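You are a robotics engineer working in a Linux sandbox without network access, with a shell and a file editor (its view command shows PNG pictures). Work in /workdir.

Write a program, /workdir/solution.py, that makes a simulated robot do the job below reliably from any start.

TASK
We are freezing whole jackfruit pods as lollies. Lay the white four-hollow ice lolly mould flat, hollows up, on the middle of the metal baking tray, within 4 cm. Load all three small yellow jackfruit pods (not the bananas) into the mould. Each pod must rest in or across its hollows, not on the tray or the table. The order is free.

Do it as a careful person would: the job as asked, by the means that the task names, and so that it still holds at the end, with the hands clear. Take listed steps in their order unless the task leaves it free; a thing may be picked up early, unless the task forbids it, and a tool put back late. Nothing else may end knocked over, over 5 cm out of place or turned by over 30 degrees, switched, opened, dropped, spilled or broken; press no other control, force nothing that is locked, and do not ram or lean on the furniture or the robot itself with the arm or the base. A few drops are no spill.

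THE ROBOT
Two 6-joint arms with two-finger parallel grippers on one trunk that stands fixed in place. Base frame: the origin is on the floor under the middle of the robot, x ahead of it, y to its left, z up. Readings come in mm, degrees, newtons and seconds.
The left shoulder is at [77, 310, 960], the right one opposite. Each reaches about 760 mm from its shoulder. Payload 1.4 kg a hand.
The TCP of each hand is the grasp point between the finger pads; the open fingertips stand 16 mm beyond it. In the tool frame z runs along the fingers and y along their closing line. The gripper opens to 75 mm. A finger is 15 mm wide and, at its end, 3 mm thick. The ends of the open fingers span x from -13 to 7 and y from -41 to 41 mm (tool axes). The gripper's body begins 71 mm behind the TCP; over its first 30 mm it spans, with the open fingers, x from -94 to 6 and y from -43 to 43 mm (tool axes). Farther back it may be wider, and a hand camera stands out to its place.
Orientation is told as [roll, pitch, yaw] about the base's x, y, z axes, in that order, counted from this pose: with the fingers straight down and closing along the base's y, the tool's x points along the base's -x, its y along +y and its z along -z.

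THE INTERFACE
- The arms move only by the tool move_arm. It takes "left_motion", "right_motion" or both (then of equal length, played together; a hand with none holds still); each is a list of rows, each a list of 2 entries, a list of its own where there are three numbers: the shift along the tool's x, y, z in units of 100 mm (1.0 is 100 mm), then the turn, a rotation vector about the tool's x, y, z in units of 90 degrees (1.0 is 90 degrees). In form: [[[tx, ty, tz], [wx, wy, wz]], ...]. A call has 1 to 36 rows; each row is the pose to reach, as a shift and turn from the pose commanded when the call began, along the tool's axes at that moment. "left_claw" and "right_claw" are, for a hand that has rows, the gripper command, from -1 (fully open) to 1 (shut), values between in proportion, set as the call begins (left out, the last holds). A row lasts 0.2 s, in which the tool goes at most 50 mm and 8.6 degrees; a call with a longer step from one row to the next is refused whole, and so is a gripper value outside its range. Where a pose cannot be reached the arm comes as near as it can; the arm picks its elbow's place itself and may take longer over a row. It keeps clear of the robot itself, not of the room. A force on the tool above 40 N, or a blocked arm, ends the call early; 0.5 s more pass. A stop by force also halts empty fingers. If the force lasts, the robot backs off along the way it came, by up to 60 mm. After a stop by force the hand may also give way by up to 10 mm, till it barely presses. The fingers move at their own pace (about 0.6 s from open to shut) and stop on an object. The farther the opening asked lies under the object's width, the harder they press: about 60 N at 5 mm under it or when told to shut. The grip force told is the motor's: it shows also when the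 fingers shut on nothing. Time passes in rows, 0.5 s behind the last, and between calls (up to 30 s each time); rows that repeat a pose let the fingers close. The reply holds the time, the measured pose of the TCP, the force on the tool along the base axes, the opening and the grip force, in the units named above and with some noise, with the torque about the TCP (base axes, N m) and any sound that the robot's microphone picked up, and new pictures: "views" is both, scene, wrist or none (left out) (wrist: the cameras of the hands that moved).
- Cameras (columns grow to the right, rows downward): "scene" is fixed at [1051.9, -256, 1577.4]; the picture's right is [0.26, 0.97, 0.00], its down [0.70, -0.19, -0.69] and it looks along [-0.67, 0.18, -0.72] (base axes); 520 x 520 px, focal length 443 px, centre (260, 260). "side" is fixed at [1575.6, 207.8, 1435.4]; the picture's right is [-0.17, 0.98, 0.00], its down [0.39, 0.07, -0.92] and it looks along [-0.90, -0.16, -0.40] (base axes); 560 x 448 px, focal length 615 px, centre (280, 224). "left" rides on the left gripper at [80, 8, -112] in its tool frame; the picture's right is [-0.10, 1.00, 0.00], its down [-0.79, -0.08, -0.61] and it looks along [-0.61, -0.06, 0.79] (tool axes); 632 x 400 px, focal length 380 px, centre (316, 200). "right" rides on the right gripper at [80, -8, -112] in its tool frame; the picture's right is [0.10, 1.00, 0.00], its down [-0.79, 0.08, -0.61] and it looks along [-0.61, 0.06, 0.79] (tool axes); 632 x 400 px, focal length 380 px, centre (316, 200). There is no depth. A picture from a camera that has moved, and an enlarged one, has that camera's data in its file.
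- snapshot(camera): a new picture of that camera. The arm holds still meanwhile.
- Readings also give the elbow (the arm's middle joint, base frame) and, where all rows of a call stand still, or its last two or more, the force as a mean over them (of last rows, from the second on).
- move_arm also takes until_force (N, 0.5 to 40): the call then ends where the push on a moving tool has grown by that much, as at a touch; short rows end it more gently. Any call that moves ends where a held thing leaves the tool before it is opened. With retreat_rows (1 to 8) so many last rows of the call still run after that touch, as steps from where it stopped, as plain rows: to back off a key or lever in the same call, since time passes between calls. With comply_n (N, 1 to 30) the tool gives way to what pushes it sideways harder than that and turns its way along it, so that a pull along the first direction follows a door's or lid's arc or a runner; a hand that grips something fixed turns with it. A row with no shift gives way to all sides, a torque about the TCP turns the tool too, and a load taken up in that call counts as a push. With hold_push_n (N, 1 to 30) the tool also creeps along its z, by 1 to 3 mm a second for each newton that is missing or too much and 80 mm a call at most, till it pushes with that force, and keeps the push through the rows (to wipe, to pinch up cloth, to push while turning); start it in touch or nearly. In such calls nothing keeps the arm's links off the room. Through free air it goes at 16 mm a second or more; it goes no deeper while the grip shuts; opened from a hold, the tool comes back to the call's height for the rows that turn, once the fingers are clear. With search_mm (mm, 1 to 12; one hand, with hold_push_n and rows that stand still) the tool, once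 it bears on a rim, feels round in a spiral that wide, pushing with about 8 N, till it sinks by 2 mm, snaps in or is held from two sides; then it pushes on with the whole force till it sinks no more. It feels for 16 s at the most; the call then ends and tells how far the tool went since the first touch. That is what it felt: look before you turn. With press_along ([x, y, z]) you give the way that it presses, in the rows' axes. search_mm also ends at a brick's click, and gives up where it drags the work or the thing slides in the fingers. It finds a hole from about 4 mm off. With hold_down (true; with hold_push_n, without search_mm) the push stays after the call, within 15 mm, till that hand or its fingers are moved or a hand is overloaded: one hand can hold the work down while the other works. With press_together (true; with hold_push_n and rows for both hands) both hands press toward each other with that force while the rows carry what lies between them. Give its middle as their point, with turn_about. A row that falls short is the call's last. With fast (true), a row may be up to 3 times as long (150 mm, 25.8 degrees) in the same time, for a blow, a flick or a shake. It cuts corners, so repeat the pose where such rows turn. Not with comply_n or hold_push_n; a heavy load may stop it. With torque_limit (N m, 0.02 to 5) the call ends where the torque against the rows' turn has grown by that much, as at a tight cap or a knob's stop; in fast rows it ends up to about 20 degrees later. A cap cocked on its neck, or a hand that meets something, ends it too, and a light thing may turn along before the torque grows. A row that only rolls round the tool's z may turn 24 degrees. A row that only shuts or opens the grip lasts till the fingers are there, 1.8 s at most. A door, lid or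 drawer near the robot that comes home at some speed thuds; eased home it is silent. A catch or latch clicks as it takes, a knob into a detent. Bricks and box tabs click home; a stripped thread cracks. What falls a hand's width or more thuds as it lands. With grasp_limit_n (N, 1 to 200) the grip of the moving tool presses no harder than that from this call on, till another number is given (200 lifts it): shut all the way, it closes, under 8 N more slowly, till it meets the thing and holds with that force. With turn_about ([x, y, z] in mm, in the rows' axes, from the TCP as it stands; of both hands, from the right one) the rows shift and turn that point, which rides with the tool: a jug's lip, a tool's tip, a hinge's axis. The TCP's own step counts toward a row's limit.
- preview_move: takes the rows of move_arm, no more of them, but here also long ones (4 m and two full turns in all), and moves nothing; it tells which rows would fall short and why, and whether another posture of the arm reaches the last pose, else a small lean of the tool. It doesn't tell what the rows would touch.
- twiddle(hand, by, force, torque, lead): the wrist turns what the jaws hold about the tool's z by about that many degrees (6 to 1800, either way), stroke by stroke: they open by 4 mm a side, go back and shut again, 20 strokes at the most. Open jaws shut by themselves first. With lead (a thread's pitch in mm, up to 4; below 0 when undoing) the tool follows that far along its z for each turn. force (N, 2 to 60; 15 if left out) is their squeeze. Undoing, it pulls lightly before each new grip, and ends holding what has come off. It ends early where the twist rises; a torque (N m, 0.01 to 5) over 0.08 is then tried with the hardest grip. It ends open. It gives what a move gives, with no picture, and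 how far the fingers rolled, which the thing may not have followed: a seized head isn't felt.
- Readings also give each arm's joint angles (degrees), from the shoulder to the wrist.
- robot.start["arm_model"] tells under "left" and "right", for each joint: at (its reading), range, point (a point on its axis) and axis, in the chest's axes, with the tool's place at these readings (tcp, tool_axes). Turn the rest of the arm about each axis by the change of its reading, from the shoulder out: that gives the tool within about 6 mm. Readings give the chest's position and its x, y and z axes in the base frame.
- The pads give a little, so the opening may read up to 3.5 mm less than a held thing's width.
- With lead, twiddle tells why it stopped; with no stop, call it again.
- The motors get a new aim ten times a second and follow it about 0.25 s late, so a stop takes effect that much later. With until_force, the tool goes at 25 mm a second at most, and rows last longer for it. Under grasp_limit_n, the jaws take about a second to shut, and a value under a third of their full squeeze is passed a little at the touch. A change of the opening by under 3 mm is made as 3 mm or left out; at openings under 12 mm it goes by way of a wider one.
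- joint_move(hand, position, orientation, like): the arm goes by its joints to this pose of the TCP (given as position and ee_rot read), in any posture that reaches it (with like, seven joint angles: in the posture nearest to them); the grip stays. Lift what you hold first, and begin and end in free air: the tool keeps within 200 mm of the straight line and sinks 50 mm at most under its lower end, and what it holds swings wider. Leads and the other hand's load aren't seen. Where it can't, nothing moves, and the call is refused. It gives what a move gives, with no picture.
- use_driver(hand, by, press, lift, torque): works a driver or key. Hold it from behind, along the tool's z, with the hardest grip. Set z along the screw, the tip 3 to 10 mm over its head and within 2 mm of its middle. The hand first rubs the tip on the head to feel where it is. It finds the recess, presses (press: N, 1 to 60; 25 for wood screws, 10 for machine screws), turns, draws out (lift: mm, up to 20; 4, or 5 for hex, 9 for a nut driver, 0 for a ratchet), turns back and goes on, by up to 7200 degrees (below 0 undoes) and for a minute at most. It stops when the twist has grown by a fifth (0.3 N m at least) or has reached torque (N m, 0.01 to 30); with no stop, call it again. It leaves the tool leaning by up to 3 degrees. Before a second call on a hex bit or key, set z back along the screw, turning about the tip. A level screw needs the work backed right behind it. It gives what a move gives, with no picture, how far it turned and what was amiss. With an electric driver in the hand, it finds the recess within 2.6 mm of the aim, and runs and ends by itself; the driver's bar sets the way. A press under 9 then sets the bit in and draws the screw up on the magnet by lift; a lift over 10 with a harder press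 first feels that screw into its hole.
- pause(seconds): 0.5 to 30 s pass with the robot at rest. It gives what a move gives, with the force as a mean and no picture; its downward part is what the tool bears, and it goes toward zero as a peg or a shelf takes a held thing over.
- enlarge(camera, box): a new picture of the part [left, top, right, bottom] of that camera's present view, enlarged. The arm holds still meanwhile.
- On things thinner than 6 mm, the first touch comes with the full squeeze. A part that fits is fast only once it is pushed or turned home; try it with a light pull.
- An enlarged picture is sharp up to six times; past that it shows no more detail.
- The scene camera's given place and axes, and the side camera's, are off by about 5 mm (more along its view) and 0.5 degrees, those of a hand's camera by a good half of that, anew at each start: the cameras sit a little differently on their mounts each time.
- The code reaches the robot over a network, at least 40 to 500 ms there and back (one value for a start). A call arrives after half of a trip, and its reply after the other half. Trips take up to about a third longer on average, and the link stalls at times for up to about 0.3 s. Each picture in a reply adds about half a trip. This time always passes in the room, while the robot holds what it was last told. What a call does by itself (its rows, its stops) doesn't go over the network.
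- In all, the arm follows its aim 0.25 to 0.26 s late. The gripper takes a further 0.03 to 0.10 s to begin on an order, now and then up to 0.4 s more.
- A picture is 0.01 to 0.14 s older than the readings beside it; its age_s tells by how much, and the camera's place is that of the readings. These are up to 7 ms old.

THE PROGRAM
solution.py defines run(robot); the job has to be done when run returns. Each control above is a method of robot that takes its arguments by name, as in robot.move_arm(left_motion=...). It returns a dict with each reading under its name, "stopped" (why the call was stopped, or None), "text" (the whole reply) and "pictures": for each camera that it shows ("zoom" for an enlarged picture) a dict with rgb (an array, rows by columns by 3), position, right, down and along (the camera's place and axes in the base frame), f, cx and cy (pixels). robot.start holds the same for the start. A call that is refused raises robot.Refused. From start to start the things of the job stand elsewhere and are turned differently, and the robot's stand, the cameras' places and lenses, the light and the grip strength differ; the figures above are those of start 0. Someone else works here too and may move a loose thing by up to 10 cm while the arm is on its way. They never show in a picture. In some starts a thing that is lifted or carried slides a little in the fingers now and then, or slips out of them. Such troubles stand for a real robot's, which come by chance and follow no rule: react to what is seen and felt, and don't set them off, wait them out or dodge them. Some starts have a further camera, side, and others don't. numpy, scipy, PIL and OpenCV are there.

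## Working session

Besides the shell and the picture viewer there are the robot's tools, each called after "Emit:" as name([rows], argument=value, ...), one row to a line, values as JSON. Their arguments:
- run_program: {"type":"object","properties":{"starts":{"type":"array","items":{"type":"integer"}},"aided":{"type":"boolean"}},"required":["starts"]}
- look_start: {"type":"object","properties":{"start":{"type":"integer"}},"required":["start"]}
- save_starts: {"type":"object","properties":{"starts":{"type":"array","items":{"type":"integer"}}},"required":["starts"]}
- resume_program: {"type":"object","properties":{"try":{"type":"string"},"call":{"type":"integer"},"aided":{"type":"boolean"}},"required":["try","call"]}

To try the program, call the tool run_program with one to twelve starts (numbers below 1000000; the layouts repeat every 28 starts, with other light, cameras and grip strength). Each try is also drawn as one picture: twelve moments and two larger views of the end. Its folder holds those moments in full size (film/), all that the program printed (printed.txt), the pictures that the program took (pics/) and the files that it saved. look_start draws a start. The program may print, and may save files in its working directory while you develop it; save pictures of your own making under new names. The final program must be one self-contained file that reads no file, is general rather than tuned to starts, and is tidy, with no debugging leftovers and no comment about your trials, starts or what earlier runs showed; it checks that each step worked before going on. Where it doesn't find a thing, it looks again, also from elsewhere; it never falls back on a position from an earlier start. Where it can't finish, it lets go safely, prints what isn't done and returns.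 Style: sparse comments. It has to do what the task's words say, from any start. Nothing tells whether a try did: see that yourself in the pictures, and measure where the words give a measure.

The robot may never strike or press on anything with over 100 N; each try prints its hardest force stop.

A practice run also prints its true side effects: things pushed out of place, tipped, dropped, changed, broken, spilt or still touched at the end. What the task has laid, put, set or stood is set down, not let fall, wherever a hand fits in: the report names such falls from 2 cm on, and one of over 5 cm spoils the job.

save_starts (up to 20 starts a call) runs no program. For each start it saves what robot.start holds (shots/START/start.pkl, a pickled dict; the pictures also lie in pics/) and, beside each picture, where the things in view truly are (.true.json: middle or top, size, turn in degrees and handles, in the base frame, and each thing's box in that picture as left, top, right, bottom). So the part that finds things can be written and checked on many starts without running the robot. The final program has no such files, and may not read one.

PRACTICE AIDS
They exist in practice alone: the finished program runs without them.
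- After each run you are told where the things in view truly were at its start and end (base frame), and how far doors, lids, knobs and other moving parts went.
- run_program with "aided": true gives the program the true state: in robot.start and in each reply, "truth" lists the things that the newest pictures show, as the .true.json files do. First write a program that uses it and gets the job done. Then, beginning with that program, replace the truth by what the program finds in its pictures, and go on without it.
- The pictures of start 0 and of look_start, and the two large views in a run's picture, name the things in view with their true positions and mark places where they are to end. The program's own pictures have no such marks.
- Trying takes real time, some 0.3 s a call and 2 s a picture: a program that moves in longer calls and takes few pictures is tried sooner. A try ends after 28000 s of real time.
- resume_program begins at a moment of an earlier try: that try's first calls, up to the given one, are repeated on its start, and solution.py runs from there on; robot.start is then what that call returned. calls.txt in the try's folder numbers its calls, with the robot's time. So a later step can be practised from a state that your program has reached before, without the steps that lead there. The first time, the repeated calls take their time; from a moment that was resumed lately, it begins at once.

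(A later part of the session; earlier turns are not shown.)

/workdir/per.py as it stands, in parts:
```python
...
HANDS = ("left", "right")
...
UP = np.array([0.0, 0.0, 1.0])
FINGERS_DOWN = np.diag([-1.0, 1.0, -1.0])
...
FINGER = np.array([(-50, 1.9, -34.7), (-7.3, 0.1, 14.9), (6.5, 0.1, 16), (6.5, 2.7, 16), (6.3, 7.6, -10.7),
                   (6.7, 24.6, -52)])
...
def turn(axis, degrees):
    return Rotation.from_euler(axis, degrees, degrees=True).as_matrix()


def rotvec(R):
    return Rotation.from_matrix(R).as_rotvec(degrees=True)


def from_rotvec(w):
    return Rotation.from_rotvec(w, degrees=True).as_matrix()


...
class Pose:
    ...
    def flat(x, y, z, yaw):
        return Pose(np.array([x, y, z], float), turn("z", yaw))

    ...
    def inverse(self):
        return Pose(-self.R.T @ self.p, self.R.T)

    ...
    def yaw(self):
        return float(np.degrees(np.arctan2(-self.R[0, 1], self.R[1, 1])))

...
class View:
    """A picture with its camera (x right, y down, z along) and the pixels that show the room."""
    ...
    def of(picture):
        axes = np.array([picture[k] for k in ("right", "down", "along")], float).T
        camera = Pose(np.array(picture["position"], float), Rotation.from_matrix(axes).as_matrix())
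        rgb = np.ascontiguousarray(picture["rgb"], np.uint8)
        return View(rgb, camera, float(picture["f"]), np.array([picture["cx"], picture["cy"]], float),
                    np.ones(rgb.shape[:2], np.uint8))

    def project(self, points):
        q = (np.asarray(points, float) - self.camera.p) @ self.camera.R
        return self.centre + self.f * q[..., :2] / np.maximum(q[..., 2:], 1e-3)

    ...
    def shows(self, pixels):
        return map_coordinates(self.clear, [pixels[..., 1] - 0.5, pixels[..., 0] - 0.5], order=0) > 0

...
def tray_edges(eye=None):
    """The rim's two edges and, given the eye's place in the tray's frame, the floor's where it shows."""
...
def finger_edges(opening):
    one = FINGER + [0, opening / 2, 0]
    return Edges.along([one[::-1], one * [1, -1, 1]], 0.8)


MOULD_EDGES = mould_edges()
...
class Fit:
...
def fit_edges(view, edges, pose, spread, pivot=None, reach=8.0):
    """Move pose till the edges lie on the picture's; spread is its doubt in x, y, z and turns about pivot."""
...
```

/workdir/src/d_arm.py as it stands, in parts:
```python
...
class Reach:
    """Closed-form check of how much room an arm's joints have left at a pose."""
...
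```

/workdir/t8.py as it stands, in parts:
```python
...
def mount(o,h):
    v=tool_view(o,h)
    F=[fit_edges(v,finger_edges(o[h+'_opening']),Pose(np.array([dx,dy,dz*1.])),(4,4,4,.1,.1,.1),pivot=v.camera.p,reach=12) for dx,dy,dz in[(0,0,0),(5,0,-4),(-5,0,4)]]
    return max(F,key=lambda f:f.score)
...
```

```bash
cd /workdir; cat t6.py; cat solution.py; python3 - <<'E'
import pickle
s=pickle.load(open('shots/0/start.pkl','rb'))
print({k:(v if k not in('pictures',) else list(v)) for k,v in s.items()})
E
cat shots/0/pics/*scene.true.json | head -c 3000
```

```text
import per
from per import *
import pickle
def tool_view(o,h):
    v=View.of(o['pictures'][h]); tool=Pose(np.array(o[h+'_position']),Rotation.from_euler('xyz',o[h+'_ee_rot'],degrees=True).as_matrix()@FINGERS_DOWN)
    return replace(v,camera=tool.inverse()@v.camera)
if __name__=='__main__':
    # edge samples from clean pictures, then bundle fit of the outline
    obs=[]
    L=pickle.load(open('runs/004_start0/log.pkl','rb'))
    obs+=[(('0','left'),tool_view(o,'left'),o['left_opening']) for t,o in L if t=='claw'][:4]
    for i in(1,2,3,6,11,16,19,20):
        L=pickle.load(open(f'runs/005_start{i}/log.pkl','rb'))
        for h,k in(('right',3),('left',1)):
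            o=[o for t,o in L if t=='view_'+h][k]; obs.append(((i,h),tool_view(o,h),75.))
    keys=sorted({k for k,_,_ in obs},key=str); D=[]
    for k,v,op in obs:
        F=[fit_edges(v,finger_edges(op),Pose(np.array([dx,dy,0.])),(3,3,3,.3,.3,.3),pivot=v.camera.p,reach=10) for dx in(-3,3) for dy in(-3,3)]
        f=max(F,key=lambda f:f.score); print(k,np.round(f.pose.p,1),round(f.agree,2),end='; ')
        E=finger_edges(op); X=f.pose(E.points); uv=v.project(X); t=v.project(X+.1*E.tangents)-uv; n=np.c_[-t[:,1],t[:,0]]; n/=np.linalg.norm(n,axis=1)[:,None]
        s=np.arange(-8,8.01,.25); P=uv[:,None]+s[:,None]*n[:,None]
        pr=map_coordinates(v.grey(),[P[...,1]-.5,P[...,0]-.5],order=1); d=gaussian_filter1d(pr,3,order=1)
        q=uv+s[d.argmax(1)][:,None]*n; ok=(d.max(1)>2)&(uv[:,1]<300)
        D.append((keys.index(k),v,op,q[ok],np.sign(E.points[ok,1]),f.pose))
    def outline(x):
        F=FINGER.copy(); F[0,2]+=x[0]; F[1,[0,2]]+=x[1:3]; F[2,0]+=x[3]; F[3,0]+=x[3]; F[3,1]+=x[4]; F[4]+=x[5:8]; F[5,:2]+=x[8:10]; F[0,1]+=x[10]; F[1:3,1]+=x[11]; return F
    def res(x):
        F=outline(x); c=x[12:].reshape(-1,6); r=[(c/[2,2,2,.3,.3,.3]).ravel()*2,x[:12]*.3]
        for k,v,op,q,sg,_ in D:
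            R=from_rotvec(c[k,3:])
            for g in(1,-1):
                uv=v.project(((F+[0,op/2,0])*[1,g,1]-v.camera.p)@R.T+v.camera.p+c[k,:3]); p=q[sg==g][:,None]; a=uv[:-1]; d=uv[1:]-a
                t=np.clip(((p-a)*d).sum(-1)/(d*d).sum(-1),0,1); r.append(np.linalg.norm(p-a-t[...,None]*d,axis=-1).min(1))
        return np.concatenate(r)
    x0=np.zeros(12+6*len(keys))
    for k,v,op,q,sg,P in D: x0[12+6*k:15+6*k]=P.p
    r=least_squares(res,x0,loss='soft_l1',f_scale=.7,max_nfev=40)
    print('\n',np.round(outline(r.x),1).tolist(),np.median(abs(r.fun))); c=r.x[12:].reshape(-1,6); print(c.mean(0).round(2),c.std(0).round(2))
import numpy as np, pickle
from scipy.spatial.transform import Rotation as Rot
R0=np.diag([-1.,1,-1])
def rpy(r): return Rot.from_euler('xyz',r,degrees=True).as_matrix()@R0
class Bot:
    def __init__(s,robot):
        s.r=robot; s.last=robot.start; s.log=[('start',robot.start)]
    def call(s,name,tag='',**kw):
        o=getattr(s.r,name)(**kw); s.log.append((tag or name,o))
        for k,v in o.items():
            if k.endswith('position'): s.last=dict(s.last,**o); break
        return o
    def pose(s,h): return np.array(s.last[h+'_position']),rpy(s.last[h+'_ee_rot'])
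    def go(s,h,p,e,step=40,hold=1,tag='',**kw):
        p0,Ra=s.pose(h); R=rpy(e)
        d=Ra.T@(np.array(p,float)-p0); w=Rot.from_matrix(Ra.T@R).as_rotvec(degrees=True)
        n=int(max(1,np.ceil(np.linalg.norm(d)/step),np.ceil(np.linalg.norm(w)/8)))
        rows=[[(d*k/n/100).tolist(),(w*k/n/90).tolist()] for k in range(1,n+1)]
        rows+=[rows[-1]]*hold
        o=s.call('move_arm',tag,**{h+'_motion':rows},**kw)
        print(tag,h,np.round(p),e,'->',o[h+'_position'],o[h+'_ee_rot'],'F',o[h+'_force'],o[h+'_opening'],o[h+'_finger_force'],o['stopped'])
        return o
    def save(s): pickle.dump(s.log,open('log.pkl','wb'))
def proj(c,P):
    d=np.asarray(P,float)-c['position']; z=d@c['along']
    return np.stack([c['cx']+c['f']*(d@c['right'])/z,c['cy']+c['f']*(d@c['down'])/z],-1)
from dataclasses import dataclass, field, replace
from itertools import product

import cv2
import numpy as np
from scipy.interpolate import splev, splprep
from scipy.ndimage import gaussian_filter1d, map_coordinates
from scipy.optimize import least_squares
from scipy.spatial.transform import Rotation

HANDS = ("left", "right")
TABLE_Z = 800.0
UP = np.array([0.0, 0.0, 1.0])
FINGERS_DOWN = np.diag([-1.0, 1.0, -1.0])

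TRAY_HALF = np.array([130.0, 180.0])
TRAY_FLOOR_HALF = np.array([112.0, 162.0])
TRAY_RIM, TRAY_FLOOR = 18.0, 4.0

# Mould frame: origin in the middle of the top face, x along the hollows, away from the stick tabs.
MOULD_HALF = np.array([49.0, 120.3])
MOULD_HEIGHT, MOULD_TABS, HOLLOW_PITCH, HOLLOW_DEPTH = 26.0, 36.0, 60.8, 22.0
MOULD_MIDDLE = np.array([-MOULD_TABS / 2, 0.0, 0.0])
HOLLOW_Y = (np.arange(4) - 1.5) * HOLLOW_PITCH
HOLLOW_SIDE = [(45.0, 0), (44.6, 3.9), (43.8, 7.9), (42.1, 12.1), (38.5, 16), (32.4, 19.1), (24.5, 20.7),
               (16.4, 21.5), (8.8, 22), (1.3, 22.4), (-6.5, 22.8), (-15, 23), (-24.4, 22.9), (-32.9, 21),
               (-38.5, 17.2), (-41.2, 12.6), (-41.8, 8), (-42, 3.9), (-42, 0)]

POD_HALF = np.array([28.5, 19.0, 10.5])

# A finger's outline as its camera sees it: tool x, distance out from the pad, tool z.
FINGER = np.array([(-50, 0, -26), (-5, 0, 14), (6, 0, 16), (6, 2.7, 16), (6, 7, -16), (6, 22, -52)], float)
TIP = np.array([2.0, 0.0, 16.0])
FULL_OPENING = 75.0


# ---------------------------------------------------------------- geometry

def turn(axis, degrees):
    return Rotation.from_euler(axis, degrees, degrees=True).as_matrix()


def rotvec(R):
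    return Rotation.from_matrix(R).as_rotvec(degrees=True)


def from_rotvec(w):
    return Rotation.from_rotvec(w, degrees=True).as_matrix()


def wrap(angle, period=360.0):
    return (angle + period / 2) % period - period / 2


def tool_axes(yaw, lean):
    """Fingers down, turned by yaw, their tips leaning forward; the closing line stays level."""
    return turn("z", yaw) @ turn("y", -lean) @ FINGERS_DOWN


@dataclass
class Pose:
    p: np.ndarray
    R: np.ndarray = field(default_factory=lambda: np.eye(3))

    @staticmethod
    def flat(x, y, z, yaw):
        return Pose(np.array([x, y, z], float), turn("z", yaw))

    def __call__(self, points):
        return np.asarray(points, float) @ self.R.T + self.p

    def __matmul__(self, other):
        return Pose(self(other.p), self.R @ other.R)

    def inverse(self):
        return Pose(-self.R.T @ self.p, self.R.T)

    def shifted(self, by):
        return Pose(self.p + by, self.R)

    @property
    def yaw(self):
        return float(np.degrees(np.arctan2(-self.R[0, 1], self.R[1, 1])))

    @property
    def tilt(self):
        return float(np.degrees(np.arccos(min(1.0, abs(self.R[2, 2])))))


# ---------------------------------------------------------------- pictures

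@dataclass
class View:
    """A picture with its camera (x right, y down, z along) and the pixels that show the room."""
    rgb: np.ndarray
    camera: Pose
    f: float
    centre: np.ndarray
    clear: np.ndarray

    @staticmethod
    def of(picture):
        axes = np.array([picture[k] for k in ("right", "down", "along")], float).T
        camera = Pose(np.array(picture["position"], float), Rotation.from_matrix(axes).as_matrix())
        rgb = np.ascontiguousarray(picture["rgb"], np.uint8)
        return View(rgb, camera, float(picture["f"]), np.array([picture["cx"], picture["cy"]], float),
                    np.ones(rgb.shape[:2], np.uint8))

    def project(self, points):
        q = (np.asarray(points, float) - self.camera.p) @ self.camera.R
        return self.centre + self.f * q[..., :2] / np.maximum(q[..., 2:], 1e-3)

    def on_plane(self, pixels, z):
        q = (np.asarray(pixels, float) - self.centre) / self.f
        ray = np.concatenate([q, np.ones_like(q[..., :1])], -1) @ self.camera.R.T
        return self.camera.p + ray * (z - self.camera.p[2]) / np.minimum(ray[..., 2:], -1e-3)

    def shows(self, pixels):
        return map_coordinates(self.clear, [pixels[..., 1] - 0.5, pixels[..., 0] - 0.5], order=0) > 0

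    def grey(self):
        return self.rgb.astype(np.float32).mean(2)


@dataclass
class Edges:
    """Points on a thing's edges with tangents; the brighter side lies to the tangent's right."""
    points: np.ndarray
    tangents: np.ndarray

    @staticmethod
    def along(lines, step):
        points, tangents = [], []
        for line in lines:
            line = np.asarray(line, float)
            line = np.pad(line, ((0, 0), (0, 3 - line.shape[1])))
            run = np.r_[0, np.cumsum(np.linalg.norm(np.diff(line, axis=0), axis=1))]
            n = max(1, round(run[-1] / step))
            at = (np.arange(n) + 0.5) * run[-1] / n
            k = np.searchsorted(run, at) - 1
            tangent = (line[k + 1] - line[k]) / (run[k + 1] - run[k])[:, None]
            points.append(line[k] + tangent * (at - run[k])[:, None])
            tangents.append(tangent)
        return Edges(np.vstack(points), np.vstack(tangents))


def mould_edges():
    side = np.array(HOLLOW_SIDE, float)
    spline, _ = splprep(np.r_[side, side[-2::-1] * [1, -1]].T, s=0, per=True)
    hollow = np.array(splev(np.linspace(0, 1, 200), spline)).T
    a, b = MOULD_HALF
    lines = [hollow + [0, y] for y in HOLLOW_Y]
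    lines += [[(a, b - 9), (a, 9 - b)], [(a - 9, -b), (9 - a, -b)], [(9 - a, b), (a - 9, b)]]
    lines += [[(-a, y + 12), (-a, y + HOLLOW_PITCH - 12)] for y in HOLLOW_Y[:3]]
    return Edges.along(lines, 3.0)


def tray_edges(radius=18.0):
    outline = []
    for k, signs in enumerate([(1, 1), (-1, 1), (-1, -1), (1, -1)]):
        t = np.radians(90 * k + np.linspace(0, 90, 10))
        outline += list((TRAY_HALF - radius) * signs + radius * np.c_[np.cos(t), np.sin(t)])
    return Edges.along([outline + outline[:1]], 4.0)


def finger_edges(opening):
    one = FINGER + [0, opening / 2, 0]
    return Edges.along([one[::-1], one * [1, -1, 1]], 0.8)


MOULD_EDGES, TRAY_EDGES = mould_edges(), tray_edges()


@dataclass
class Fit:
    pose: Pose
    agree: float  # share of the visible edge points that lie on an edge of the picture
    seen: float  # share of the edge points that are visible

    @property
    def score(self):
        return self.agree * np.sqrt(self.seen)


def fit_edges(view, edges, pose, spread, pivot=None, reach=8.0):
    """Move pose till the edges lie on the picture's; spread is its doubt in x, y, z and turns about pivot."""
    grey = cv2.GaussianBlur(view.grey(), (0, 0), 0.6)
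    prior = np.diag(np.asarray(spread, float) ** -2.0)
    pivot = pose.p if pivot is None else pivot
    moved = np.zeros(6)
    for span in np.maximum(reach * np.array([1, 0.7, 0.5, 0.3, 0.2, 0.1]), 2.5):
        X = pose(edges.points)
        uv = view.project(X)
        t = view.project(X + 0.1 * edges.tangents @ pose.R.T) - uv
        normal = np.c_[-t[:, 1], t[:, 0]] / (np.linalg.norm(t, axis=1, keepdims=True) + 1e-9)
        s = 0.5 * np.arange(-int(2 * span) - 4, int(2 * span) + 5)
        probes = uv[:, None] + s[:, None] * normal[:, None]
        profile = map_coordinates(grey, [probes[..., 1] - 0.5, probes[..., 0] - 0.5], order=1, mode="nearest")
        shown = view.shows(probes)
        rise = 2 * gaussian_filter1d(profile, 1.2, order=1) / (profile.mean(1, keepdims=True) + 20) * shown
        k = np.argmax((rise * np.exp(-0.5 * (s / span) ** 2))[:, 2:-2], 1) + 2
        before, peak, after = (rise[np.arange(len(k)), k + d] for d in (-1, 0, 1))
        offset = s[k] + 0.5 * np.clip(0.5 * (before - after) / np.minimum(before - 2 * peak + after, -1e-6), -1, 1)
        visible = shown[:, len(s) // 2]
        found = visible & (peak > 0.012) & (peak >= before) & (peak >= after)
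        motions = list(np.eye(3)) + [np.cross(np.radians(axis), X - pivot - moved[:3]) for axis in np.eye(3)]
        J = np.stack([((view.project(X + 0.01 * m) - uv) * normal).sum(1) * 100 for m in motions], 1)
        step = np.zeros(6)
        for scale in np.maximum(span * np.array([1, 0.6, 0.4, 0.3]), 0.8):
            weight = 0.1 * found * np.minimum(peak / 0.04, 1) / (1 + ((offset - J @ step) / scale) ** 2) ** 2
            step = np.linalg.solve(J.T @ (weight[:, None] * J) + prior, J.T @ (weight * offset) - prior @ moved)
        R, about = from_rotvec(step[3:]), pivot + moved[:3]
        pose = Pose(R @ (pose.p - about) + about + step[:3], R @ pose.R)
        moved += step
    agree = (found * np.exp(-0.5 * (offset - J @ step) ** 2)).sum() / max(visible.sum(), 1)
    return Fit(pose, float(agree), float(visible.mean()))


def search_edges(view, edges, z, centre, half, yaws, cell=3.0, keep=5):
    """Likeliest flat poses of a thing whose edges lie at height z, within half (x, y) of centre."""
    r = int(np.linalg.norm(edges.points, axis=1).max() / cell) + 2
    n = (np.asarray(half) * np.ones(2) / cell).astype(int)
    x, y = (centre[i] + cell / 2 * np.arange(-2 * (n[i] + r), 2 * (n[i] + r) + 1) for i in (0, 1))
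    uv = view.project(np.stack(np.broadcast_arrays(x[:, None], y, z), -1)).clip(-9, 9999).astype(np.float32)
    top = cv2.remap(view.grey(), uv[..., 0] - 0.5, uv[..., 1] - 0.5, cv2.INTER_LINEAR,
                    borderMode=cv2.BORDER_REPLICATE)
    top = cv2.GaussianBlur(np.log(top + 20), (0, 0), 2.0)[::2, ::2]
    shown = cv2.erode(view.shows(uv)[::2, ::2].astype(np.uint8), np.ones((3, 3)))
    slope = np.dstack(np.gradient(top)) * shown[..., None]
    slope = (slope / np.sqrt((slope ** 2).sum(2, keepdims=True) + 0.03 ** 2)).astype(np.float32)
    peaks = []
    for yaw in yaws:
        R = turn("z", yaw)
        at = np.rint((edges.points @ R.T)[:, :2] / cell).astype(int) + r
        template = np.zeros((2 * r + 1, 2 * r + 1, 2), np.float32)
        np.add.at(template, tuple(at.T), np.cross(edges.tangents @ R.T, UP)[:, :2])
        match = cv2.matchTemplate(slope, template, cv2.TM_CCORR)
        tops = np.argwhere(match == cv2.dilate(match, np.ones((9, 9))))
        for i, j in tops[np.argsort(-match[tuple(tops.T)])[:3]]:
            peaks.append((match[i, j], centre[0] + cell * (i - n[0]), centre[1] + cell * (j - n[1]), yaw))
    best = []
    for _, px, py, yaw in sorted(peaks, reverse=True):
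        if all(np.hypot(px - q.p[0], py - q.p[1]) > 15 or abs(wrap(yaw - q.yaw)) > 12 for q in best):
            best.append(Pose.flat(px, py, z, yaw))
            if len(best) == keep:
                break
    return best


# ---------------------------------------------------------------- arms

class Setback(Exception):
    """A step did not work; the job is looked at afresh."""


class Reach:
    """Closed-form check of how much room an arm's joints have left at a pose."""

    def __init__(self, model, chest):
        base, shoulder, _, elbow, pitch, swing, roll = chest(model["point"])
        tool = chest @ Pose(np.array(model["tcp"], float), np.array(model["tool_axes"], float).T)
        wrist = roll + tool.R[:, 2] * ((swing - roll) @ tool.R[:, 2])
        self.base = np.r_[base[:2], shoulder[2]]
        self.wrist = tool.inverse()(wrist)
        self.links = np.linalg.norm(np.diff([self.base, shoulder, elbow, pitch, wrist], axis=0), axis=1)
        self.pitch_limit, self.roll_limit = model["range"][4][1], model["range"][6][1]
        self.pitch_zero = self.posture(tool)[1] - model["at"][4]

    def posture(self, tool):
        hip, upper, fore, neck = self.links
        w = tool(self.wrist) - self.base
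        out = np.r_[w[:2], 0] / np.hypot(*w[:2])
        pointing = np.arctan2(tool.R[:, 2] @ out, tool.R[2, 2]) % (2 * np.pi)
        r, h = w @ out - hip - neck * np.sin(pointing), w[2] - neck * np.cos(pointing)
        d = np.hypot(r, h)
        forearm = np.arctan2(r, h) + np.arccos(np.clip((d * d + fore ** 2 - upper ** 2) / (2 * d * fore), -1, 1))
        swing_axis = out * np.cos(pointing) - UP * np.sin(pointing)
        roll = np.arccos(np.clip(tool.R[:, 0] @ swing_axis, -1, 1))
        return upper + fore - d, np.degrees(pointing - forearm), np.degrees(roll)

    def slack(self, tool):
        """About how many mm are left to the nearest limit."""
        stretch, pitch, roll = self.posture(tool)
        return min(stretch, 3 * (self.pitch_limit - abs(pitch - self.pitch_zero)), 2 * (self.roll_limit - roll))


def run(robot):
    b=Bot(robot); S=robot.start
    T={t['name']:np.array(t.get('centre',[0,0,0])) for t in S['truth']}
    tr=T['baking tray']; mo=T['ice lolly mould']
    def zoom(cam,P,h):
        c=S['pictures'][cam]; uv=proj(c,np.array([P+[a*h[0],e*h[1],0] for a in(-1,1) for e in(-1,1)]))
        H,W=c['rgb'].shape[:2]
        box=np.clip(np.r_[uv.min(0),uv.max(0)],0,[W,H,W,H])
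        return b.call('enlarge','zoom_'+cam,camera=cam,box=[int(x) for x in box])
    for cam in('scene','side'):
        zoom(cam,tr,(160,210)); zoom(cam,mo,(90,140))
    RE={h:Reach(S['arm_model'][h],Pose(np.array([0,0,960.]))) for h in HANDS}
    def see(h,p,yaw,lean):
        for l in range(lean,50,3):
            if RE[h].slack(Pose(np.array(p,float),tool_axes(yaw,l)))>15: break
        else: return
        b.go(h,p,[0,-l,yaw]); b.go(h,p,[0,-l,yaw],views='wrist',tag='view_'+h)
    see('right',tr+[-130,-237,70],0,0)
    see('right',tr+[-100,-237,50],0,25)
    see('right',tr+[-120,-60,100],0,0)
    see('right',tr+[0,-60,70],0,25)
    for k in range(3): print(b.call('pause',seconds=.5)['right_position'])
    see('right',tr+[-90,-230,80],70,10)
    b.go('right',[270,-450,980],[0,0,0])
    see('left',mo+[-90,0,90],0,0)
    see('left',mo+[0,0,55],0,25)
    for k in range(3): print(b.call('pause',seconds=.5)['left_position'])
    see('left',tr+[-112,290,70],-90,0)
    see('left',tr+[-112,280,60],-90,25)
    see('left',tr+[-20,120,70],0,25)
    b.save()
{'stopped': None, 'text': 'time: 0.0\nleft_position: [274.1, 450.2, 979.4]\nleft_ee_rot: [0.5, 0.3, 0.1]\nleft_force: [-0.4, 0.3, -0.3]\nleft_wrist_torque: [0.01, 0.01, -0.01]\nleft_opening: 75.0\nleft_finger_force: 0.1\nleft_joint angles: [-29.9, 5.7, 0.0, 98.8, 75.5, 90.6, -29.8]\nleft_elbow: [100.3, 323.1, 1222.9]\nright_position: [338.7, -201.6, 981.9]\nright_ee_rot: [-0.3, 0.1, 0.1]\nright_force: [-0.6, -0.3, -0.3]\nright_wrist_torque: [0.01, 0.02, 0.0]\nright_opening: 75.0\nright_finger_force: 0.1\nright_joint angles: [17.1, 14.5, 0.0, 87.8, 77.9, 90.3, 17.0]\nright_elbow: [141.9, -275.0, 1215.9]\nchest position: [0.1, 0.1, 959.9]\nchest axes: [[1.0, 0.0, 0.0], [0.0, 1.0, 0.0], [0.0, 0.0, 1.0]]', 'time': 0.0, 'left_position':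 [274.1, 450.2, 979.4], 'left_ee_rot': [0.5, 0.3, 0.1], 'left_force': [-0.4, 0.3, -0.3], 'left_wrist_torque': [0.01, 0.01, -0.01], 'left_opening': 75.0, 'left_finger_force': 0.1, 'left_joint angles': [-29.9, 5.7, 0.0, 98.8, 75.5, 90.6, -29.8], 'left_elbow': [100.3, 323.1, 1222.9], 'right_position': [338.7, -201.6, 981.9], 'right_ee_rot': [-0.3, 0.1, 0.1], 'right_force': [-0.6, -0.3, -0.3], 'right_wrist_torque': [0.01, 0.02, 0.0], 'right_opening': 75.0, 'right_finger_force': 0.1, 'right_joint angles': [17.1, 14.5, 0.0, 87.8, 77.9, 90.3, 17.0], 'right_elbow': [141.9, -275.0, 1215.9], 'chest position': [0.1, 0.1, 959.9], 'chest axes': [[1.0, 0.0, 0.0], [0.0, 1.0, 0.0], [0.0, 0.0, 1.0]], 'pictures': ['scene', 'right', 'left', 'side'], 'arm_model': {'left': {'at': [-29.87, 5.68, 0.0, 98.79, 75.51, 90.55, -29.79], 'range': [[-148.0, 173.0], [-88.0, 118.0], [0.0, 0.0], [2.0, 175.0], [-88.0, 88.0], [2.0, 178.0], [-118.0, 118.0]], 'point': [[60.0, 300.0, -40.9], [77.4, 309.9, 0.0], [77.4, 309.9, 0.0], [100.0, 322.9, 262.7], [318.7, 448.6, 259.6], [353.0, 468.3, 185.6], [318.6, 448.9, 150.3]], 'axis': [[0.0, 0.0, -1.0], [-0.498, 0.8672, 0.0], [0.0, 0.0, 0.0], [-0.498, 0.8672, 0.0], [-0.498, 0.8672, 0.0], [0.8672, 0.498, 0.0004], [0.0045, -0.0086, 1.0]], 'slides': [False, False, False, False, False, False, False], 'tcp': [274.0, 450.0, 19.5], 'tool_axes': [[-1.0, -0.0015, 0.0045], [-0.0014, 1.0, 0.0086], [-0.0045, 0.0086, -1.0]]}, 'right': {'at': [17.1, 14.51, 0.0, 87.76, 77.92, 90.28, 16.96], 'range': [[-148.0, 173.0], [-88.0, 118.0], [0.0, 0.0], [2.0, 175.0], [-88.0, 88.0], [2.0, 178.0], [-118.0, 118.0]], 'point': [[60.0, -300.0, -40.9], [79.1, -294.1, 0.0], [79.1, -294.1, 0.0], [142.3, -274.6, 255.6], [383.4, -200.5, 262.1], [420.9, -189.0, 188.0], [383.1, -200.8, 152.8]], 'axis':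 [[0.0, 0.0, 1.0], [-0.294, 0.9558, 0.0], [0.0, 0.0, 0.0], [-0.294, 0.9558, 0.0], [-0.294, 0.9558, 0.0], [-0.9558, -0.294, 0.0033], [-0.0017, -0.0056, -1.0]], 'slides': [False, False, False, False, False, False, False], 'tcp': [338.8, -201.6, 21.9], 'tool_axes': [[-1.0, -0.0025, 0.0017], [-0.0025, 1.0, -0.0056], [-0.0017, -0.0056, -1.0]]}}}
{"time_s": 0.0, "things": [{"name": "ice lolly mould", "centre": [551.0, 250.0, 813.0], "size": [241.0, 134.0, 26.0], "yaw": -90.0, "tilt": 0, "foot_top_z": [800.0, 826.0], "box": [364, 266, 486, 334]}, {"name": "tray", "top": [530.0, -100.0, 804.0], "size": [325.0, 225.0], "yaw": -90.0}, {"name": "jackfruit pod", "centre": [439.0, -337.0, 810.0], "size": [59.0, 39.0, 21.0], "yaw": 0.0, "tilt": 0, "foot_top_z": [800.0, 821.0], "box": [139, 300, 157, 324]}, {"name": "jackfruit pod", "centre": [418.0, 161.0, 810.0], "size": [54.0, 36.0, 20.0], "yaw": -90.0, "tilt": 0, "foot_top_z": [800.0, 820.0], "box": [346, 255, 370, 267]}, {"name": "jackfruit pod", "centre": [459.0, -430.0, 811.0], "size": [57.0, 38.0, 21.0], "yaw": 0.0, "tilt": 0, "foot_top_z": [800.0, 821.0], "box": [95, 317, 114, 341]}, {"name": "baking tray", "centre": [530.0, -100.0, 809.0], "size": [360.0, 260.0, 18.0], "yaw": -90.0, "tilt": 0, "foot_top_z": [800.0, 818.0], "box": [173, 262, 367, 396]}, {"name": "linen drawer", "centre": [607.0, -295.0, 698.0], "handles": [[387.0, -295.0, 718.0]], "moves": "slides", "axis": [-1.0, 0.0, 0.0], "now": 0.0, "shut_open": [0.0, 340.0]}, {"name": "lolly stick", "centre": [714.0, -385.0, 821.0], "size": [113.0, 10.0, 2.0], "yaw": -87.0, "tilt": 0, "foot_top_z": [820.0, 822.0], "box": [100, 428, 167, 453]}]}
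```

View /workdir/start0/pics/000_scene.png

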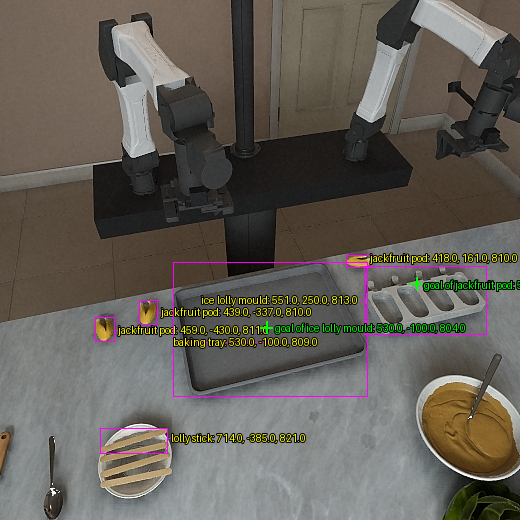

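```bash
cd /workdir; python3 - <<'E'
s=open('src/d_arm.py').read()
a=s.index("    def posture(self, tool):")
s=s[:a]+'''    def plane(self, tool):
        """The wrist from the arm's base, the way the arm stretches out and the way its neck points."""
        w = tool(self.wrist) - self.base
        out = np.r_[w[:2], 0] / np.hypot(*w[:2])
        return w, out, np.arctan2(tool.R[:, 2] @ out, tool.R[2, 2]) % (2 * np.pi)

    def posture(self, tool):
        hip, upper, fore, neck = self.links
        w, out, pointing = self.plane(tool)
        r, h = w @ out - hip - neck * np.sin(pointing), w[2] - neck * np.cos(pointing)
        d = np.hypot(r, h)
        forearm = np.arctan2(r, h) + np.arccos(np.clip((d * d + fore ** 2 - upper ** 2) / (2 * d * fore), -1, 1))
        swing_axis = out * np.cos(pointing) - UP * np.sin(pointing)
        roll = np.arccos(np.clip(tool.R[:, 0] @ swing_axis, -1, 1))
        return upper + fore - d, np.degrees(pointing - forearm), np.degrees(roll)

    def slack(self, tool):
        """About how many mm are left to the nearest limit."""
        stretch, pitch, roll = self.posture(tool)
        return min(stretch, 3 * (self.pitch_limit - abs(pitch - self.pitch_zero)), 2 * (self.roll_limit - roll))

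    def wrist_motions(self, tool):
        """Shift and turn of the tool for one degree of each of the three wrist joints."""
        w, out, pointing = self.plane(tool)
        neck, side = out * np.sin(pointing) + UP * np.cos(pointing), np.cross(UP, out)
        axes = np.array([side, np.cross(side, neck), tool.R[:, 2]])
        levers = tool.p - self.base - w + np.outer([self.links[3], 0, 0], neck)
        return np.c_[np.cross(np.radians(axes), levers), axes]


class Hand:
    """An arm with its camera. It takes and gives true poses: the readings' errors are learnt by sight."""

    def __init__(self, robot, name):
        self.robot, self.name = robot, name
        start = robot.start
        chest = Pose(np.array(start["chest position"], float), np.array(start["chest axes"], float).T)
        self.reach = Reach(start["arm_model"][name], chest)
        self.errors = np.zeros(4)  # of the three wrist joints and of the height
        self.doubt = np.diag([4.0, 4.0, 4.0, 1.5]) ** 2
        self.mount = Fit(Pose(np.zeros(3)), 0.0, 0.0)
        self.note(start)
        self.aim = self.read
        self.find_fingers(start["pictures"][name])

    def note(self, reply):
        R = Rotation.from_euler("xyz", reply[self.name + "_ee_rot"], degrees=True).as_matrix()
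        self.read = Pose(np.array(reply[self.name + "_position"], float), R @ FINGERS_DOWN)
        self.opening = reply[self.name + "_opening"]

    def error_motions(self, tool):
        motions = self.reach.wrist_motions(tool)
        motions[:, :3] -= self.reach.wrist_motions(Pose(tool.p, FINGERS_DOWN))[:, :3]
        return np.r_[motions, [np.r_[UP, 0, 0, 0]]]

    def corrected(self, tool, sign=1):
        error = sign * self.errors @ self.error_motions(tool)
        return Pose(tool.p + error[:3], from_rotvec(error[3:]) @ tool.R)

    @property
    def pose(self):
        return self.corrected(self.read)

    def learn(self, seen, z, yaw):
        """Correct the errors by a thing that is seen at one pose but known to lie level at this height and yaw."""
        turn_error = rotvec(turn("z", yaw) @ seen.R.T)
        lever = seen.p - self.pose.p
        motions = self.error_motions(self.read)
        rise = motions[:, 2] + np.cross(np.radians(motions[:, 3:]), lever)[:, 2]
        H = np.c_[motions[:, 3:], rise].T
        self.doubt = self.doubt + np.diag([0.6, 0.6, 0.6, 1.0]) ** 2
        noise = np.diag([0.5, 0.5, 1.5 + 0.3 * abs(turn_error[2]), 1.0]) ** 2
        gain = self.doubt @ H.T @ np.linalg.inv(H @ self.doubt @ H.T + noise)
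        self.errors = self.errors + gain @ np.r_[turn_error, z - seen.p[2]]
        self.doubt = self.doubt - gain @ H @ self.doubt

    def tool_view(self, picture):
        view = View.of(picture)
        return replace(view, camera=self.read.inverse() @ view.camera)

    def find_fingers(self, picture):
        """The fingers' outline in the picture tells how the camera really sits on its mount."""
        view = self.tool_view(picture)
        fits = [fit_edges(view, finger_edges(self.opening), Pose(np.array(start, float)), (4, 4, 4, 0.1, 0.1, 0.1),
                          view.camera.p, 12) for start in ((0, 0, 0), (5, 0, -4), (-5, 0, 4))]
        self.mount = max(fits + [self.mount], key=lambda fit: fit.score)

    def view(self, picture):
        view = self.tool_view(picture)
        view.camera = self.mount.pose.inverse() @ view.camera
        finger = np.r_[FINGER, [(7, 26, -70), (7, 0, -75), (-94, 0, -70)]] + [0, self.opening / 2, 0]
        body = [(7, -75, -66), (7, 75, -66), (7, 75, -100), (7, -75, -100)]
        for outline in (finger, finger * [1, -1, 1], body):
            cv2.fillPoly(view.clear, [np.rint(view.project(outline)).astype(np.int32)], 0)
        return replace(view, camera=self.pose @ view.camera, clear=cv2.erode(view.clear, np.ones((9, 9))))
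'''
open('src/d_arm.py','w').write(s)
E
cat > build.sh <<'E'
#!/bin/bash
cd /workdir; cat src/*.py > per.py
E
chmod +x build.sh; ./build.sh
cat > t10.py <<'E'
from per import *
import pickle
class FR: pass
for i in(1,2,3,6,11,16,19,20):
    L=pickle.load(open(f'runs/005_start{i}/log.pkl','rb')); T={t['name']:t for t in L[0][1]['truth']}
    r=FR(); r.start=L[0][1]
    for h in HANDS:
        H=Hand(r,h); print(i,h)
        for o in [o for t,o in L if t=='view_'+h]:
            T.update({t['name']:t for t in o['truth']}); H.note(o)
            v=H.view(o['pictures'][h]); tool=H.pose
            mo=T['ice lolly mould']; MP=Pose.flat(*mo['centre'][:2],826,mo['yaw']+90)@Pose(np.array([18.,0,0])); TP=Pose.flat(*T['baking tray']['centre'][:2],818,0)
            E=MOULD_EDGES;P=MP
            if v.shows(v.project(MP(E.points))).mean()<.3: P=TP;E=tray_edges(P.inverse()(v.camera.p))
            if v.shows(v.project(P(E.points))).mean()<.25: continue
            F=[]
            for w in product((-3,0,3),(-4,-2,0,2),(0,)):
                R=from_rotvec(w); F.append(fit_edges(v,E,Pose(R@(P.p-tool.p)+tool.p,R@P.R),(6,6,6,4,4,4),pivot=tool.p,reach=14))
            f=max(F,key=lambda f:f.score); C=P@f.pose.inverse()
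            s=f"   {'M' if P is MP else 'T'} {tool.p.round()} {np.round(o[h+'_ee_rot'][1:])} d {(C(tool.p)-tool.p).round(1)} w {rotvec(C.R).round(1)} {f.agree:.2f} {f.seen:.2f}"
            if f.agree>.5:
                H.learn(f.pose,P.p[2],P.yaw); C=P@(H.pose@tool.inverse()@f.pose).inverse(); s+=f' -> {(C(tool.p)-tool.p).round(1)} {rotvec(C.R).round(1)} e {H.errors.round(1)}'
            print(s)
E
python3 t10.py
```

```text
1 left
   M [461. 400. 904.] [-0.  0.] d [-0.1  0.5  0.8] w [ 1.1 -2.2 -1. ] 0.87 0.60 -> [-0.1  0.5  0.2] [ 0.   0.  -0.2] e [-2.5 -0.5  0.8  0.6]
   M [549. 401. 870.] [-24.   0.] d [-1.6  2.5 -0.4] w [ 0.   0.3 -0. ] 0.83 0.94 -> [-1.6  2.5 -0. ] [ 0.   0.1 -0. ] e [-2.3 -0.6  0.9  0.5]
   T [418. 331. 871.] [-25. -90.] d [2.1 3.1 0.9] w [ 0.5 -0.6 -0.2] 0.61 0.67 -> [2.  3.1 0.9] [ 0.2 -0.2  0. ] e [-2.7 -0.8  1.1  0.5]
   T [510. 170. 885.] [-25.   0.] d [-0.1 -2.7  0.6] w [-0.2  0.8 -0.3] 0.61 0.35 -> [-0.1 -2.7  0.5] [ 0.   0.4 -0.3] e [-2.3 -0.5  0.9  1.3]
1 right
   T [ 429. -187.  859.] [-25.   0.] d [ 1.6 -4.5 -4.2] w [ 0.5  2.7 -0.1] 0.69 0.27 -> [ 1.4 -3.9  0.4] [-0.   0.1 -0.1] e [ 2.4 -1.2  0.6  0.2]
   T [411. -11. 908.] [-3.  0.] d [ 0.7 -3.9  3.1] w [-1.3  0.3 -0.6] 0.56 0.46 -> [ 0.7 -3.8  1.4] [-0.4  0.3 -0. ] e [ 3.  -0.5  1.2  1.9]
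   T [530. -11. 871.] [-28.   0.] d [-0.4 -5.8 -0.5] w [0.3 0.6 1.1] 0.70 0.34 -> [-0.4 -5.7 -0.1] [0.1 0.2 0.8] e [ 3.2 -1.   1.1  2.1]
2 left
   M [513. 300. 907.] [-4.  0.] d [-1.7  1.5  0.2] w [-0.8  3.2  2.2] 0.89 0.56 -> [-1.6  1.5  0.4] [0.  0.2 0.5] e [ 3.   0.7 -1.8  0.6]
   M [600. 301. 860.] [-24.   0.] d [-2.6  0.5 -1.2] w [-0.   0.5  0.2] 0.85 0.81 -> [-2.7  0.5 -0.2] [0.  0.1 0.1] e [ 3.4  0.6 -1.9  0.4]
   T [466. 231. 866.] [-25. -90.] d [-1.8  5.7  1.3] w [ 0.1 -0.3  0.2] 0.67 0.59 -> [-1.9  5.7  0.9] [ 0.2 -0.   0.2] e [ 3.2  0.7 -1.8  0.5]
   T [561.  70. 875.] [-25.   0.] d [-1.4  2.4 -0.4] w [ 1.7 -0.   2.3] 0.49 0.31
2 right
   T [ 482. -288.  858.] [-25.   0.] d [1.2 0.8 2.7] w [ 0.4 -1.3 -0. ] 0.67 0.33 -> [1.3 0.8 0.2] [-0.  0. -0.] e [-1.3 -0.4  0.2  0.1]
   T [ 460. -109.  907.] [-3. -0.] d [-1.2  1.9 -1. ] w [-0.5 -0.9 -0. ] 0.69 0.59 -> [-1.2  1.9 -0.7] [-0.1 -0.3  0.3] e [-1.7  0.3  0.5 -0.3]
   T [ 581. -110.  883.] [-25.  -0.] d [ 2.6  1.9 -1.5] w [0.1 0.4 1. ] 0.70 0.38 -> [ 2.6  1.9 -0.4] [0.1 0.1 0.7] e [-1.4  0.1  0.3 -0.8]
3 left
   M [411. 400. 902.] [0. 0.] d [-0.1  2.3  0.6] w [-2.  -2.8 -1.3] 0.88 0.59 -> [-0.1  2.3  0.1] [-0.   0.  -0.2] e [-2.3  2.6  1.1  0.6]
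   M [501. 400. 868.] [-25.   0.] d [-1.4  3.7 -0.5] w [ 0.4  0.2 -0.5] 0.83 0.93 -> [-1.4  3.8 -0.1] [ 0.1  0.1 -0.1] e [-2.1  2.4  1.6  0.5]
   T [369. 329. 873.] [-25. -90.] d [1.1 1.2 1.5] w [-0.  -0.5 -0. ] 0.63 0.72 -> [0.7 1.4 1. ] [ 0.2 -0.1  0.2] e [-2.4  2.7  2.   0.7]
   T [460. 169. 883.] [-25.   0.] d [-1.  -0.3  0.8] w [0.3 0.4 0.2] 0.61 0.34 -> [-1.  -0.4  0.6] [0.2 0.2 0.2] e [-2.2  2.6  2.1  1.3]
3 right
   T [ 380. -186.  858.] [-25.   0.] d [ 1.4 -2.2 -0.3] w [ 0.2  0.6 -0.4] 0.70 0.28 -> [ 1.3 -2.1  0.4] [-0.1  0.1 -0.1] e [ 0.4 -0.3  0.5  0.2]
   T [360. -10. 909.] [-0.  0.] d [-0.2 -0.1  0.4] w [-1.3 -0.3 -0.6] 0.57 0.45 -> [-0.2 -0.1  0.2] [-0.3 -0.1  0.3] e [0.9 0.6 1.4 0.5]
   T [479. -10. 877.] [-25.   0.] d [-0.2 -2.  -1.1] w [0.3 0.2 1.4] 0.69 0.34 -> [-0.2 -2.  -0.4] [0.2 0.  1.1] e [0.9 0.3 1.1 0. ]
6 left
   M [562. 201. 904.] [-18.   0.] d [-1.7 -0.5  4.4] w [ 1.  -3.4 -5.6] 0.88 0.80 -> [-1.8 -0.2 -0.2] [ 0.1 -0.  -2.2] e [-3.3 -0.5  3.7  0. ]
   M [652. 201. 875.] [-34.  -0.] d [-3.8  0.1 -1. ] w [ 0.8  0.1 -2.4] 0.85 0.91 -> [-3.8  0.1 -0.2] [ 0.  -0.  -0.9] e [-3.2 -0.1  5.4 -0.4]
   T [522. 135. 882.] [ -6. -90.] d [-0.3  8.2 -2.2] w [-5.7 -0.6  0.2] 0.55 0.38 -> [-1.4 11.  -1.6] [-0.6  0.   3.3] e [-5.5  4.5  8.2  0.7]
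   T [526. 122. 877.] [-25. -90.] d [-1.4 -2.2 -0.6] w [5.2 1.4 2.8] 0.61 0.71 -> [-0.1 -3.3  3. ] [1.  0.2 0.7] e [-3.5  0.6  6.8  0.3]
6 right
   T [ 530. -387.  860.] [-25.   0.] d [5.5 0.  3.5] w [-0.4 -0.9  2.7] 0.62 0.33 -> [5.5 0.1 1.1] [-0.2  0.1  0.7] e [-0.9 -0.9 -1.8  0.5]
   T [ 511. -210.  910.] [-6. -0.] d [-2.   0.7 -0.6] w [-0.6 -1.3  0.5] 0.60 0.59 -> [-2.1  0.7 -0.7] [-0.2 -0.4  0.8] e [-1.7 -0.2 -1.6  0.3]
   T [ 629. -210.  883.] [-31.  -0.] d [ 2.1  0.5 -1.3] w [-0.4  0.5  1.1] 0.61 0.37 -> [ 2.   0.5 -0.2] [-0.   0.1  0.6] e [-1.3 -0.2 -2.2  0.1]
   T [ 544. -380.  890.] [-10.  70.] d [2.3 0.3 0.1] w [ 0.9 -0.2  0.3] 0.65 0.30 -> [ 2.1  0.1 -0.2] [ 0.1  0.  -0.1] e [-1.3 -1.1 -2.6  0.4]
11 left
   M [460. 351. 903.] [1. 0.] d [-0.1 -1.   0.5] w [-0.4  3.2  0.8] 0.92 0.57 -> [-0.1 -1.   0.1] [-0.   0.1  0.1] e [ 3.1  0.1 -0.7  0.3]
   M [551. 349. 863.] [-25.   0.] d [-3.   0.5 -1.2] w [0.  0.8 0.1] 0.83 0.86 -> [-3.   0.5 -0.1] [0.  0.2 0. ] e [ 3.7  0.  -0.6  0.2]
   T [416. 279. 868.] [-25. -90.] d [-0.5  4.   2.6] w [-0.1 -0.3 -0.2] 0.65 0.63 -> [-0.8  4.2  1.8] [0.3 0.1 0.1] e [ 3.5  0.4 -0.4  0.7]
   T [510. 120. 872.] [-25.  -0.] d [-0.8  3.2  0.1] w [ 1.8 -0.3  2.2] 0.58 0.31 -> [-0.9  3.1  0.6] [ 0.5 -0.3  2.6] e [ 3.9 -0.7  0.4  0.5]
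11 right
   T [ 431. -236.  858.] [-25.   0.] d [-1.7  4.2  3.3] w [ 2.6 -3.6 -0.3] 0.53 0.37 -> [-1.3  3.8 -2.1] [ 0.3 -0.3  0. ] e [-3.6 -1.4  0.9 -0.8]
   T [410. -59. 908.] [-0.  0.] d [-4.6  3.6 -2.6] w [ 0.6 -0.3  0.6] 0.58 0.59 -> [-4.6  3.5 -1.1] [ 0.2 -0.2  0.3] e [-3.8 -1.7  0.6 -2.3]
   T [529. -59. 881.] [-25.  -0.] d [ 0.9  2.2 -1.2] w [-0.2  0.7  0.7] 0.67 0.37 -> [ 0.8  2.3 -0.2] [0.  0.2 0.3] e [-3.3 -1.9  0.3 -2.4]
   T [ 439. -230.  889.] [-10.  70.] d [1.1 4.2 2.6] w [ 0.4 -0.1 -0.3] 0.59 0.45 -> [1.  4.  1.6] [-0.2  0.2 -0.5] e [-3.7 -2.4  0.2 -1.5]
16 left
   M [463. 300. 903.] [-0.  0.] d [-0.2  0.3  0.6] w [ 1.3 -3.5  1.1] 0.91 0.59 -> [-0.2  0.3  0. ] [0.  0.  0.2] e [-3.5 -1.3 -0.9  0.5]
   M [548. 300. 871.] [-24.  -0.] d [-1.3 -0.9 -0.9] w [-0.2  0.2  0.3] 0.83 0.94 -> [-1.3 -0.9 -0.2] [-0.  -0.   0.1] e [-3.4 -1.3 -1.2  0.2]
   T [416. 232. 872.] [-25. -90.] d [-0.3  2.2  1.1] w [ 0.7 -0.3 -0.2] 0.65 0.69 -> [-0.3  2.2  1.2] [ 0.3 -0.1 -0.2] e [-3.5 -1.7 -1.1  0.2]
   T [511.  68. 888.] [-25.   0.] d [ 0.5 -6.8  1.2] w [-0.2  0.8 -0.1] 0.72 0.36 -> [ 0.5 -6.9  0.7] [ 0.1  0.4 -0.1] e [-3.2 -1.4 -1.3  1.3]
16 right
   T [ 430. -286.  859.] [-25.   0.] d [2.5 1.2 4.3] w [-1.4 -3.   0.7] 0.62 0.33 -> [ 2.7  1.2 -0.6] [ 0.1 -0.1  0.1] e [-2.8  1.2 -1.2 -0.3]
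   T [ 412. -109.  911.] [-0. -0.] d [-3.   2.8 -1.7] w [-0.3 -1.1  0.6] 0.53 0.59 -> [-3.   2.8 -1. ] [-0.1 -0.4  0.7] e [-3.4  1.8 -1.1 -1. ]
   T [ 529. -110.  882.] [-25.   0.] d [ 1.   3.  -1.5] w [0.1 0.3 1.4] 0.63 0.37 -> [ 1.   3.  -0.4] [0.1 0.  1. ] e [-3.2  1.5 -1.4 -1.6]
19 left
   M [561. 350. 906.] [-15.   0.] d [-2.5 -2.1 -3.2] w [-0.2  2.7  2. ] 0.89 0.65 -> [-2.4 -2.  -0.1] [0.  0.  0.4] e [ 2.7 -0.5 -1.5 -0.1]
   M [651. 350. 859.] [-34.   0.] d [-2.6 -2.3 -0.3] w [-0.1  0.1  0.6] 0.83 0.90 -> [-2.7 -2.3 -0. ] [-0.   0.   0.3] e [ 2.8 -0.6 -1.8 -0.1]
   T [515. 281. 866.] [-25. -90.] d [ 0.2  1.3 -0.3] w [ 0.1 -0.1 -0.4] 0.67 0.61 -> [ 0.2  1.3 -0.2] [-0.  -0.  -0.3] e [ 2.8 -0.8 -1.7 -0.2]
   M [609. 121. 872.] [-31.   0.] d [-1.9  3.4  2. ] w [-0.1 -0.1  0. ] 0.89 0.35 -> [-1.8  3.4  1. ] [-0.2  0.1 -0. ] e [ 2.6 -0.9 -1.7  0.4]
19 right
   T [ 529. -237.  857.] [-25.  -0.] d [1.3 0.7 2.1] w [-0.8 -0.7 -0.7] 0.60 0.26 -> [1.3 0.6 0.6] [-0.1  0.1 -0.1] e [-0.6  0.9  0.2  0.3]
   T [510. -59. 910.] [-18.   0.] d [-0.9  2.8 -0.8] w [-0.4 -0.5  0.1] 0.61 0.58 -> [-1.   2.7 -0.6] [-0.1 -0.3  0.2] e [-0.7  1.3  0.2 -0.2]
   T [631. -60. 875.] [-43.  -0.] d [ 8.7  1.6 -3.7] w [-0.2  0.7 -0.1] 0.72 0.37 -> [ 8.2  1.6 -0.7] [ 0.1  0.  -0.1] e [-0.   1.2  0.2 -1.1]
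20 left
   M [412. 300. 904.] [-0.  0.] d [-0.6  0.2  1.3] w [-0.4  0.6 -3.4] 0.91 0.59 -> [-0.6  0.2  0.5] [-0.   0.1 -1. ] e [0.4 0.4 2.5 0.8]
   M [501. 300. 863.] [-24.   0.] d [-1.2  1.6 -0.5] w [ 0.6  0.5 -1.5] 0.87 0.68 -> [-1.2  1.6  0.1] [ 0.   0.1 -0.5] e [0.8 0.3 3.6 0.8]
   T [371. 227. 868.] [-25. -90.] d [-0.9  3.   0.8] w [-0.1 -0.3 -0.4] 0.62 0.66 -> [-1.2  3.3  0.4] [ 0.1 -0.  -0. ] e [0.7 0.5 3.9 1. ]
   M [460.  70. 878.] [-25.   0.] d [-1.3  3.6 -0.4] w [0.8 0.3 0.1] 0.70 0.38 -> [-1.4  3.5 -0.4] [0.2 0.1 0.3] e [1.  0.2 4.3 1.4]
20 right
   T [ 380. -286.  858.] [-25.   0.] d [2.3 0.9 2.2] w [ 0.7 -0.4 -2. ] 0.63 0.29 -> [2.4 0.9 0.8] [-0.1  0.1 -0.4] e [-0.5 -0.1  1.8  0.4]
   T [ 360. -109.  909.] [ 0. -0.] d [-3.   3.4 -0.4] w [-0.4 -1.1 -0.1] 0.49 0.46
   T [ 479. -109.  878.] [-25.   0.] d [-0.6  1.3 -0.5] w [ 0.2 -0.7  0.7] 0.66 0.34 -> [-0.5  1.2 -0.3] [ 0.1 -0.3  0.5] e [-1.  -0.1  1.6 -0.5]
```

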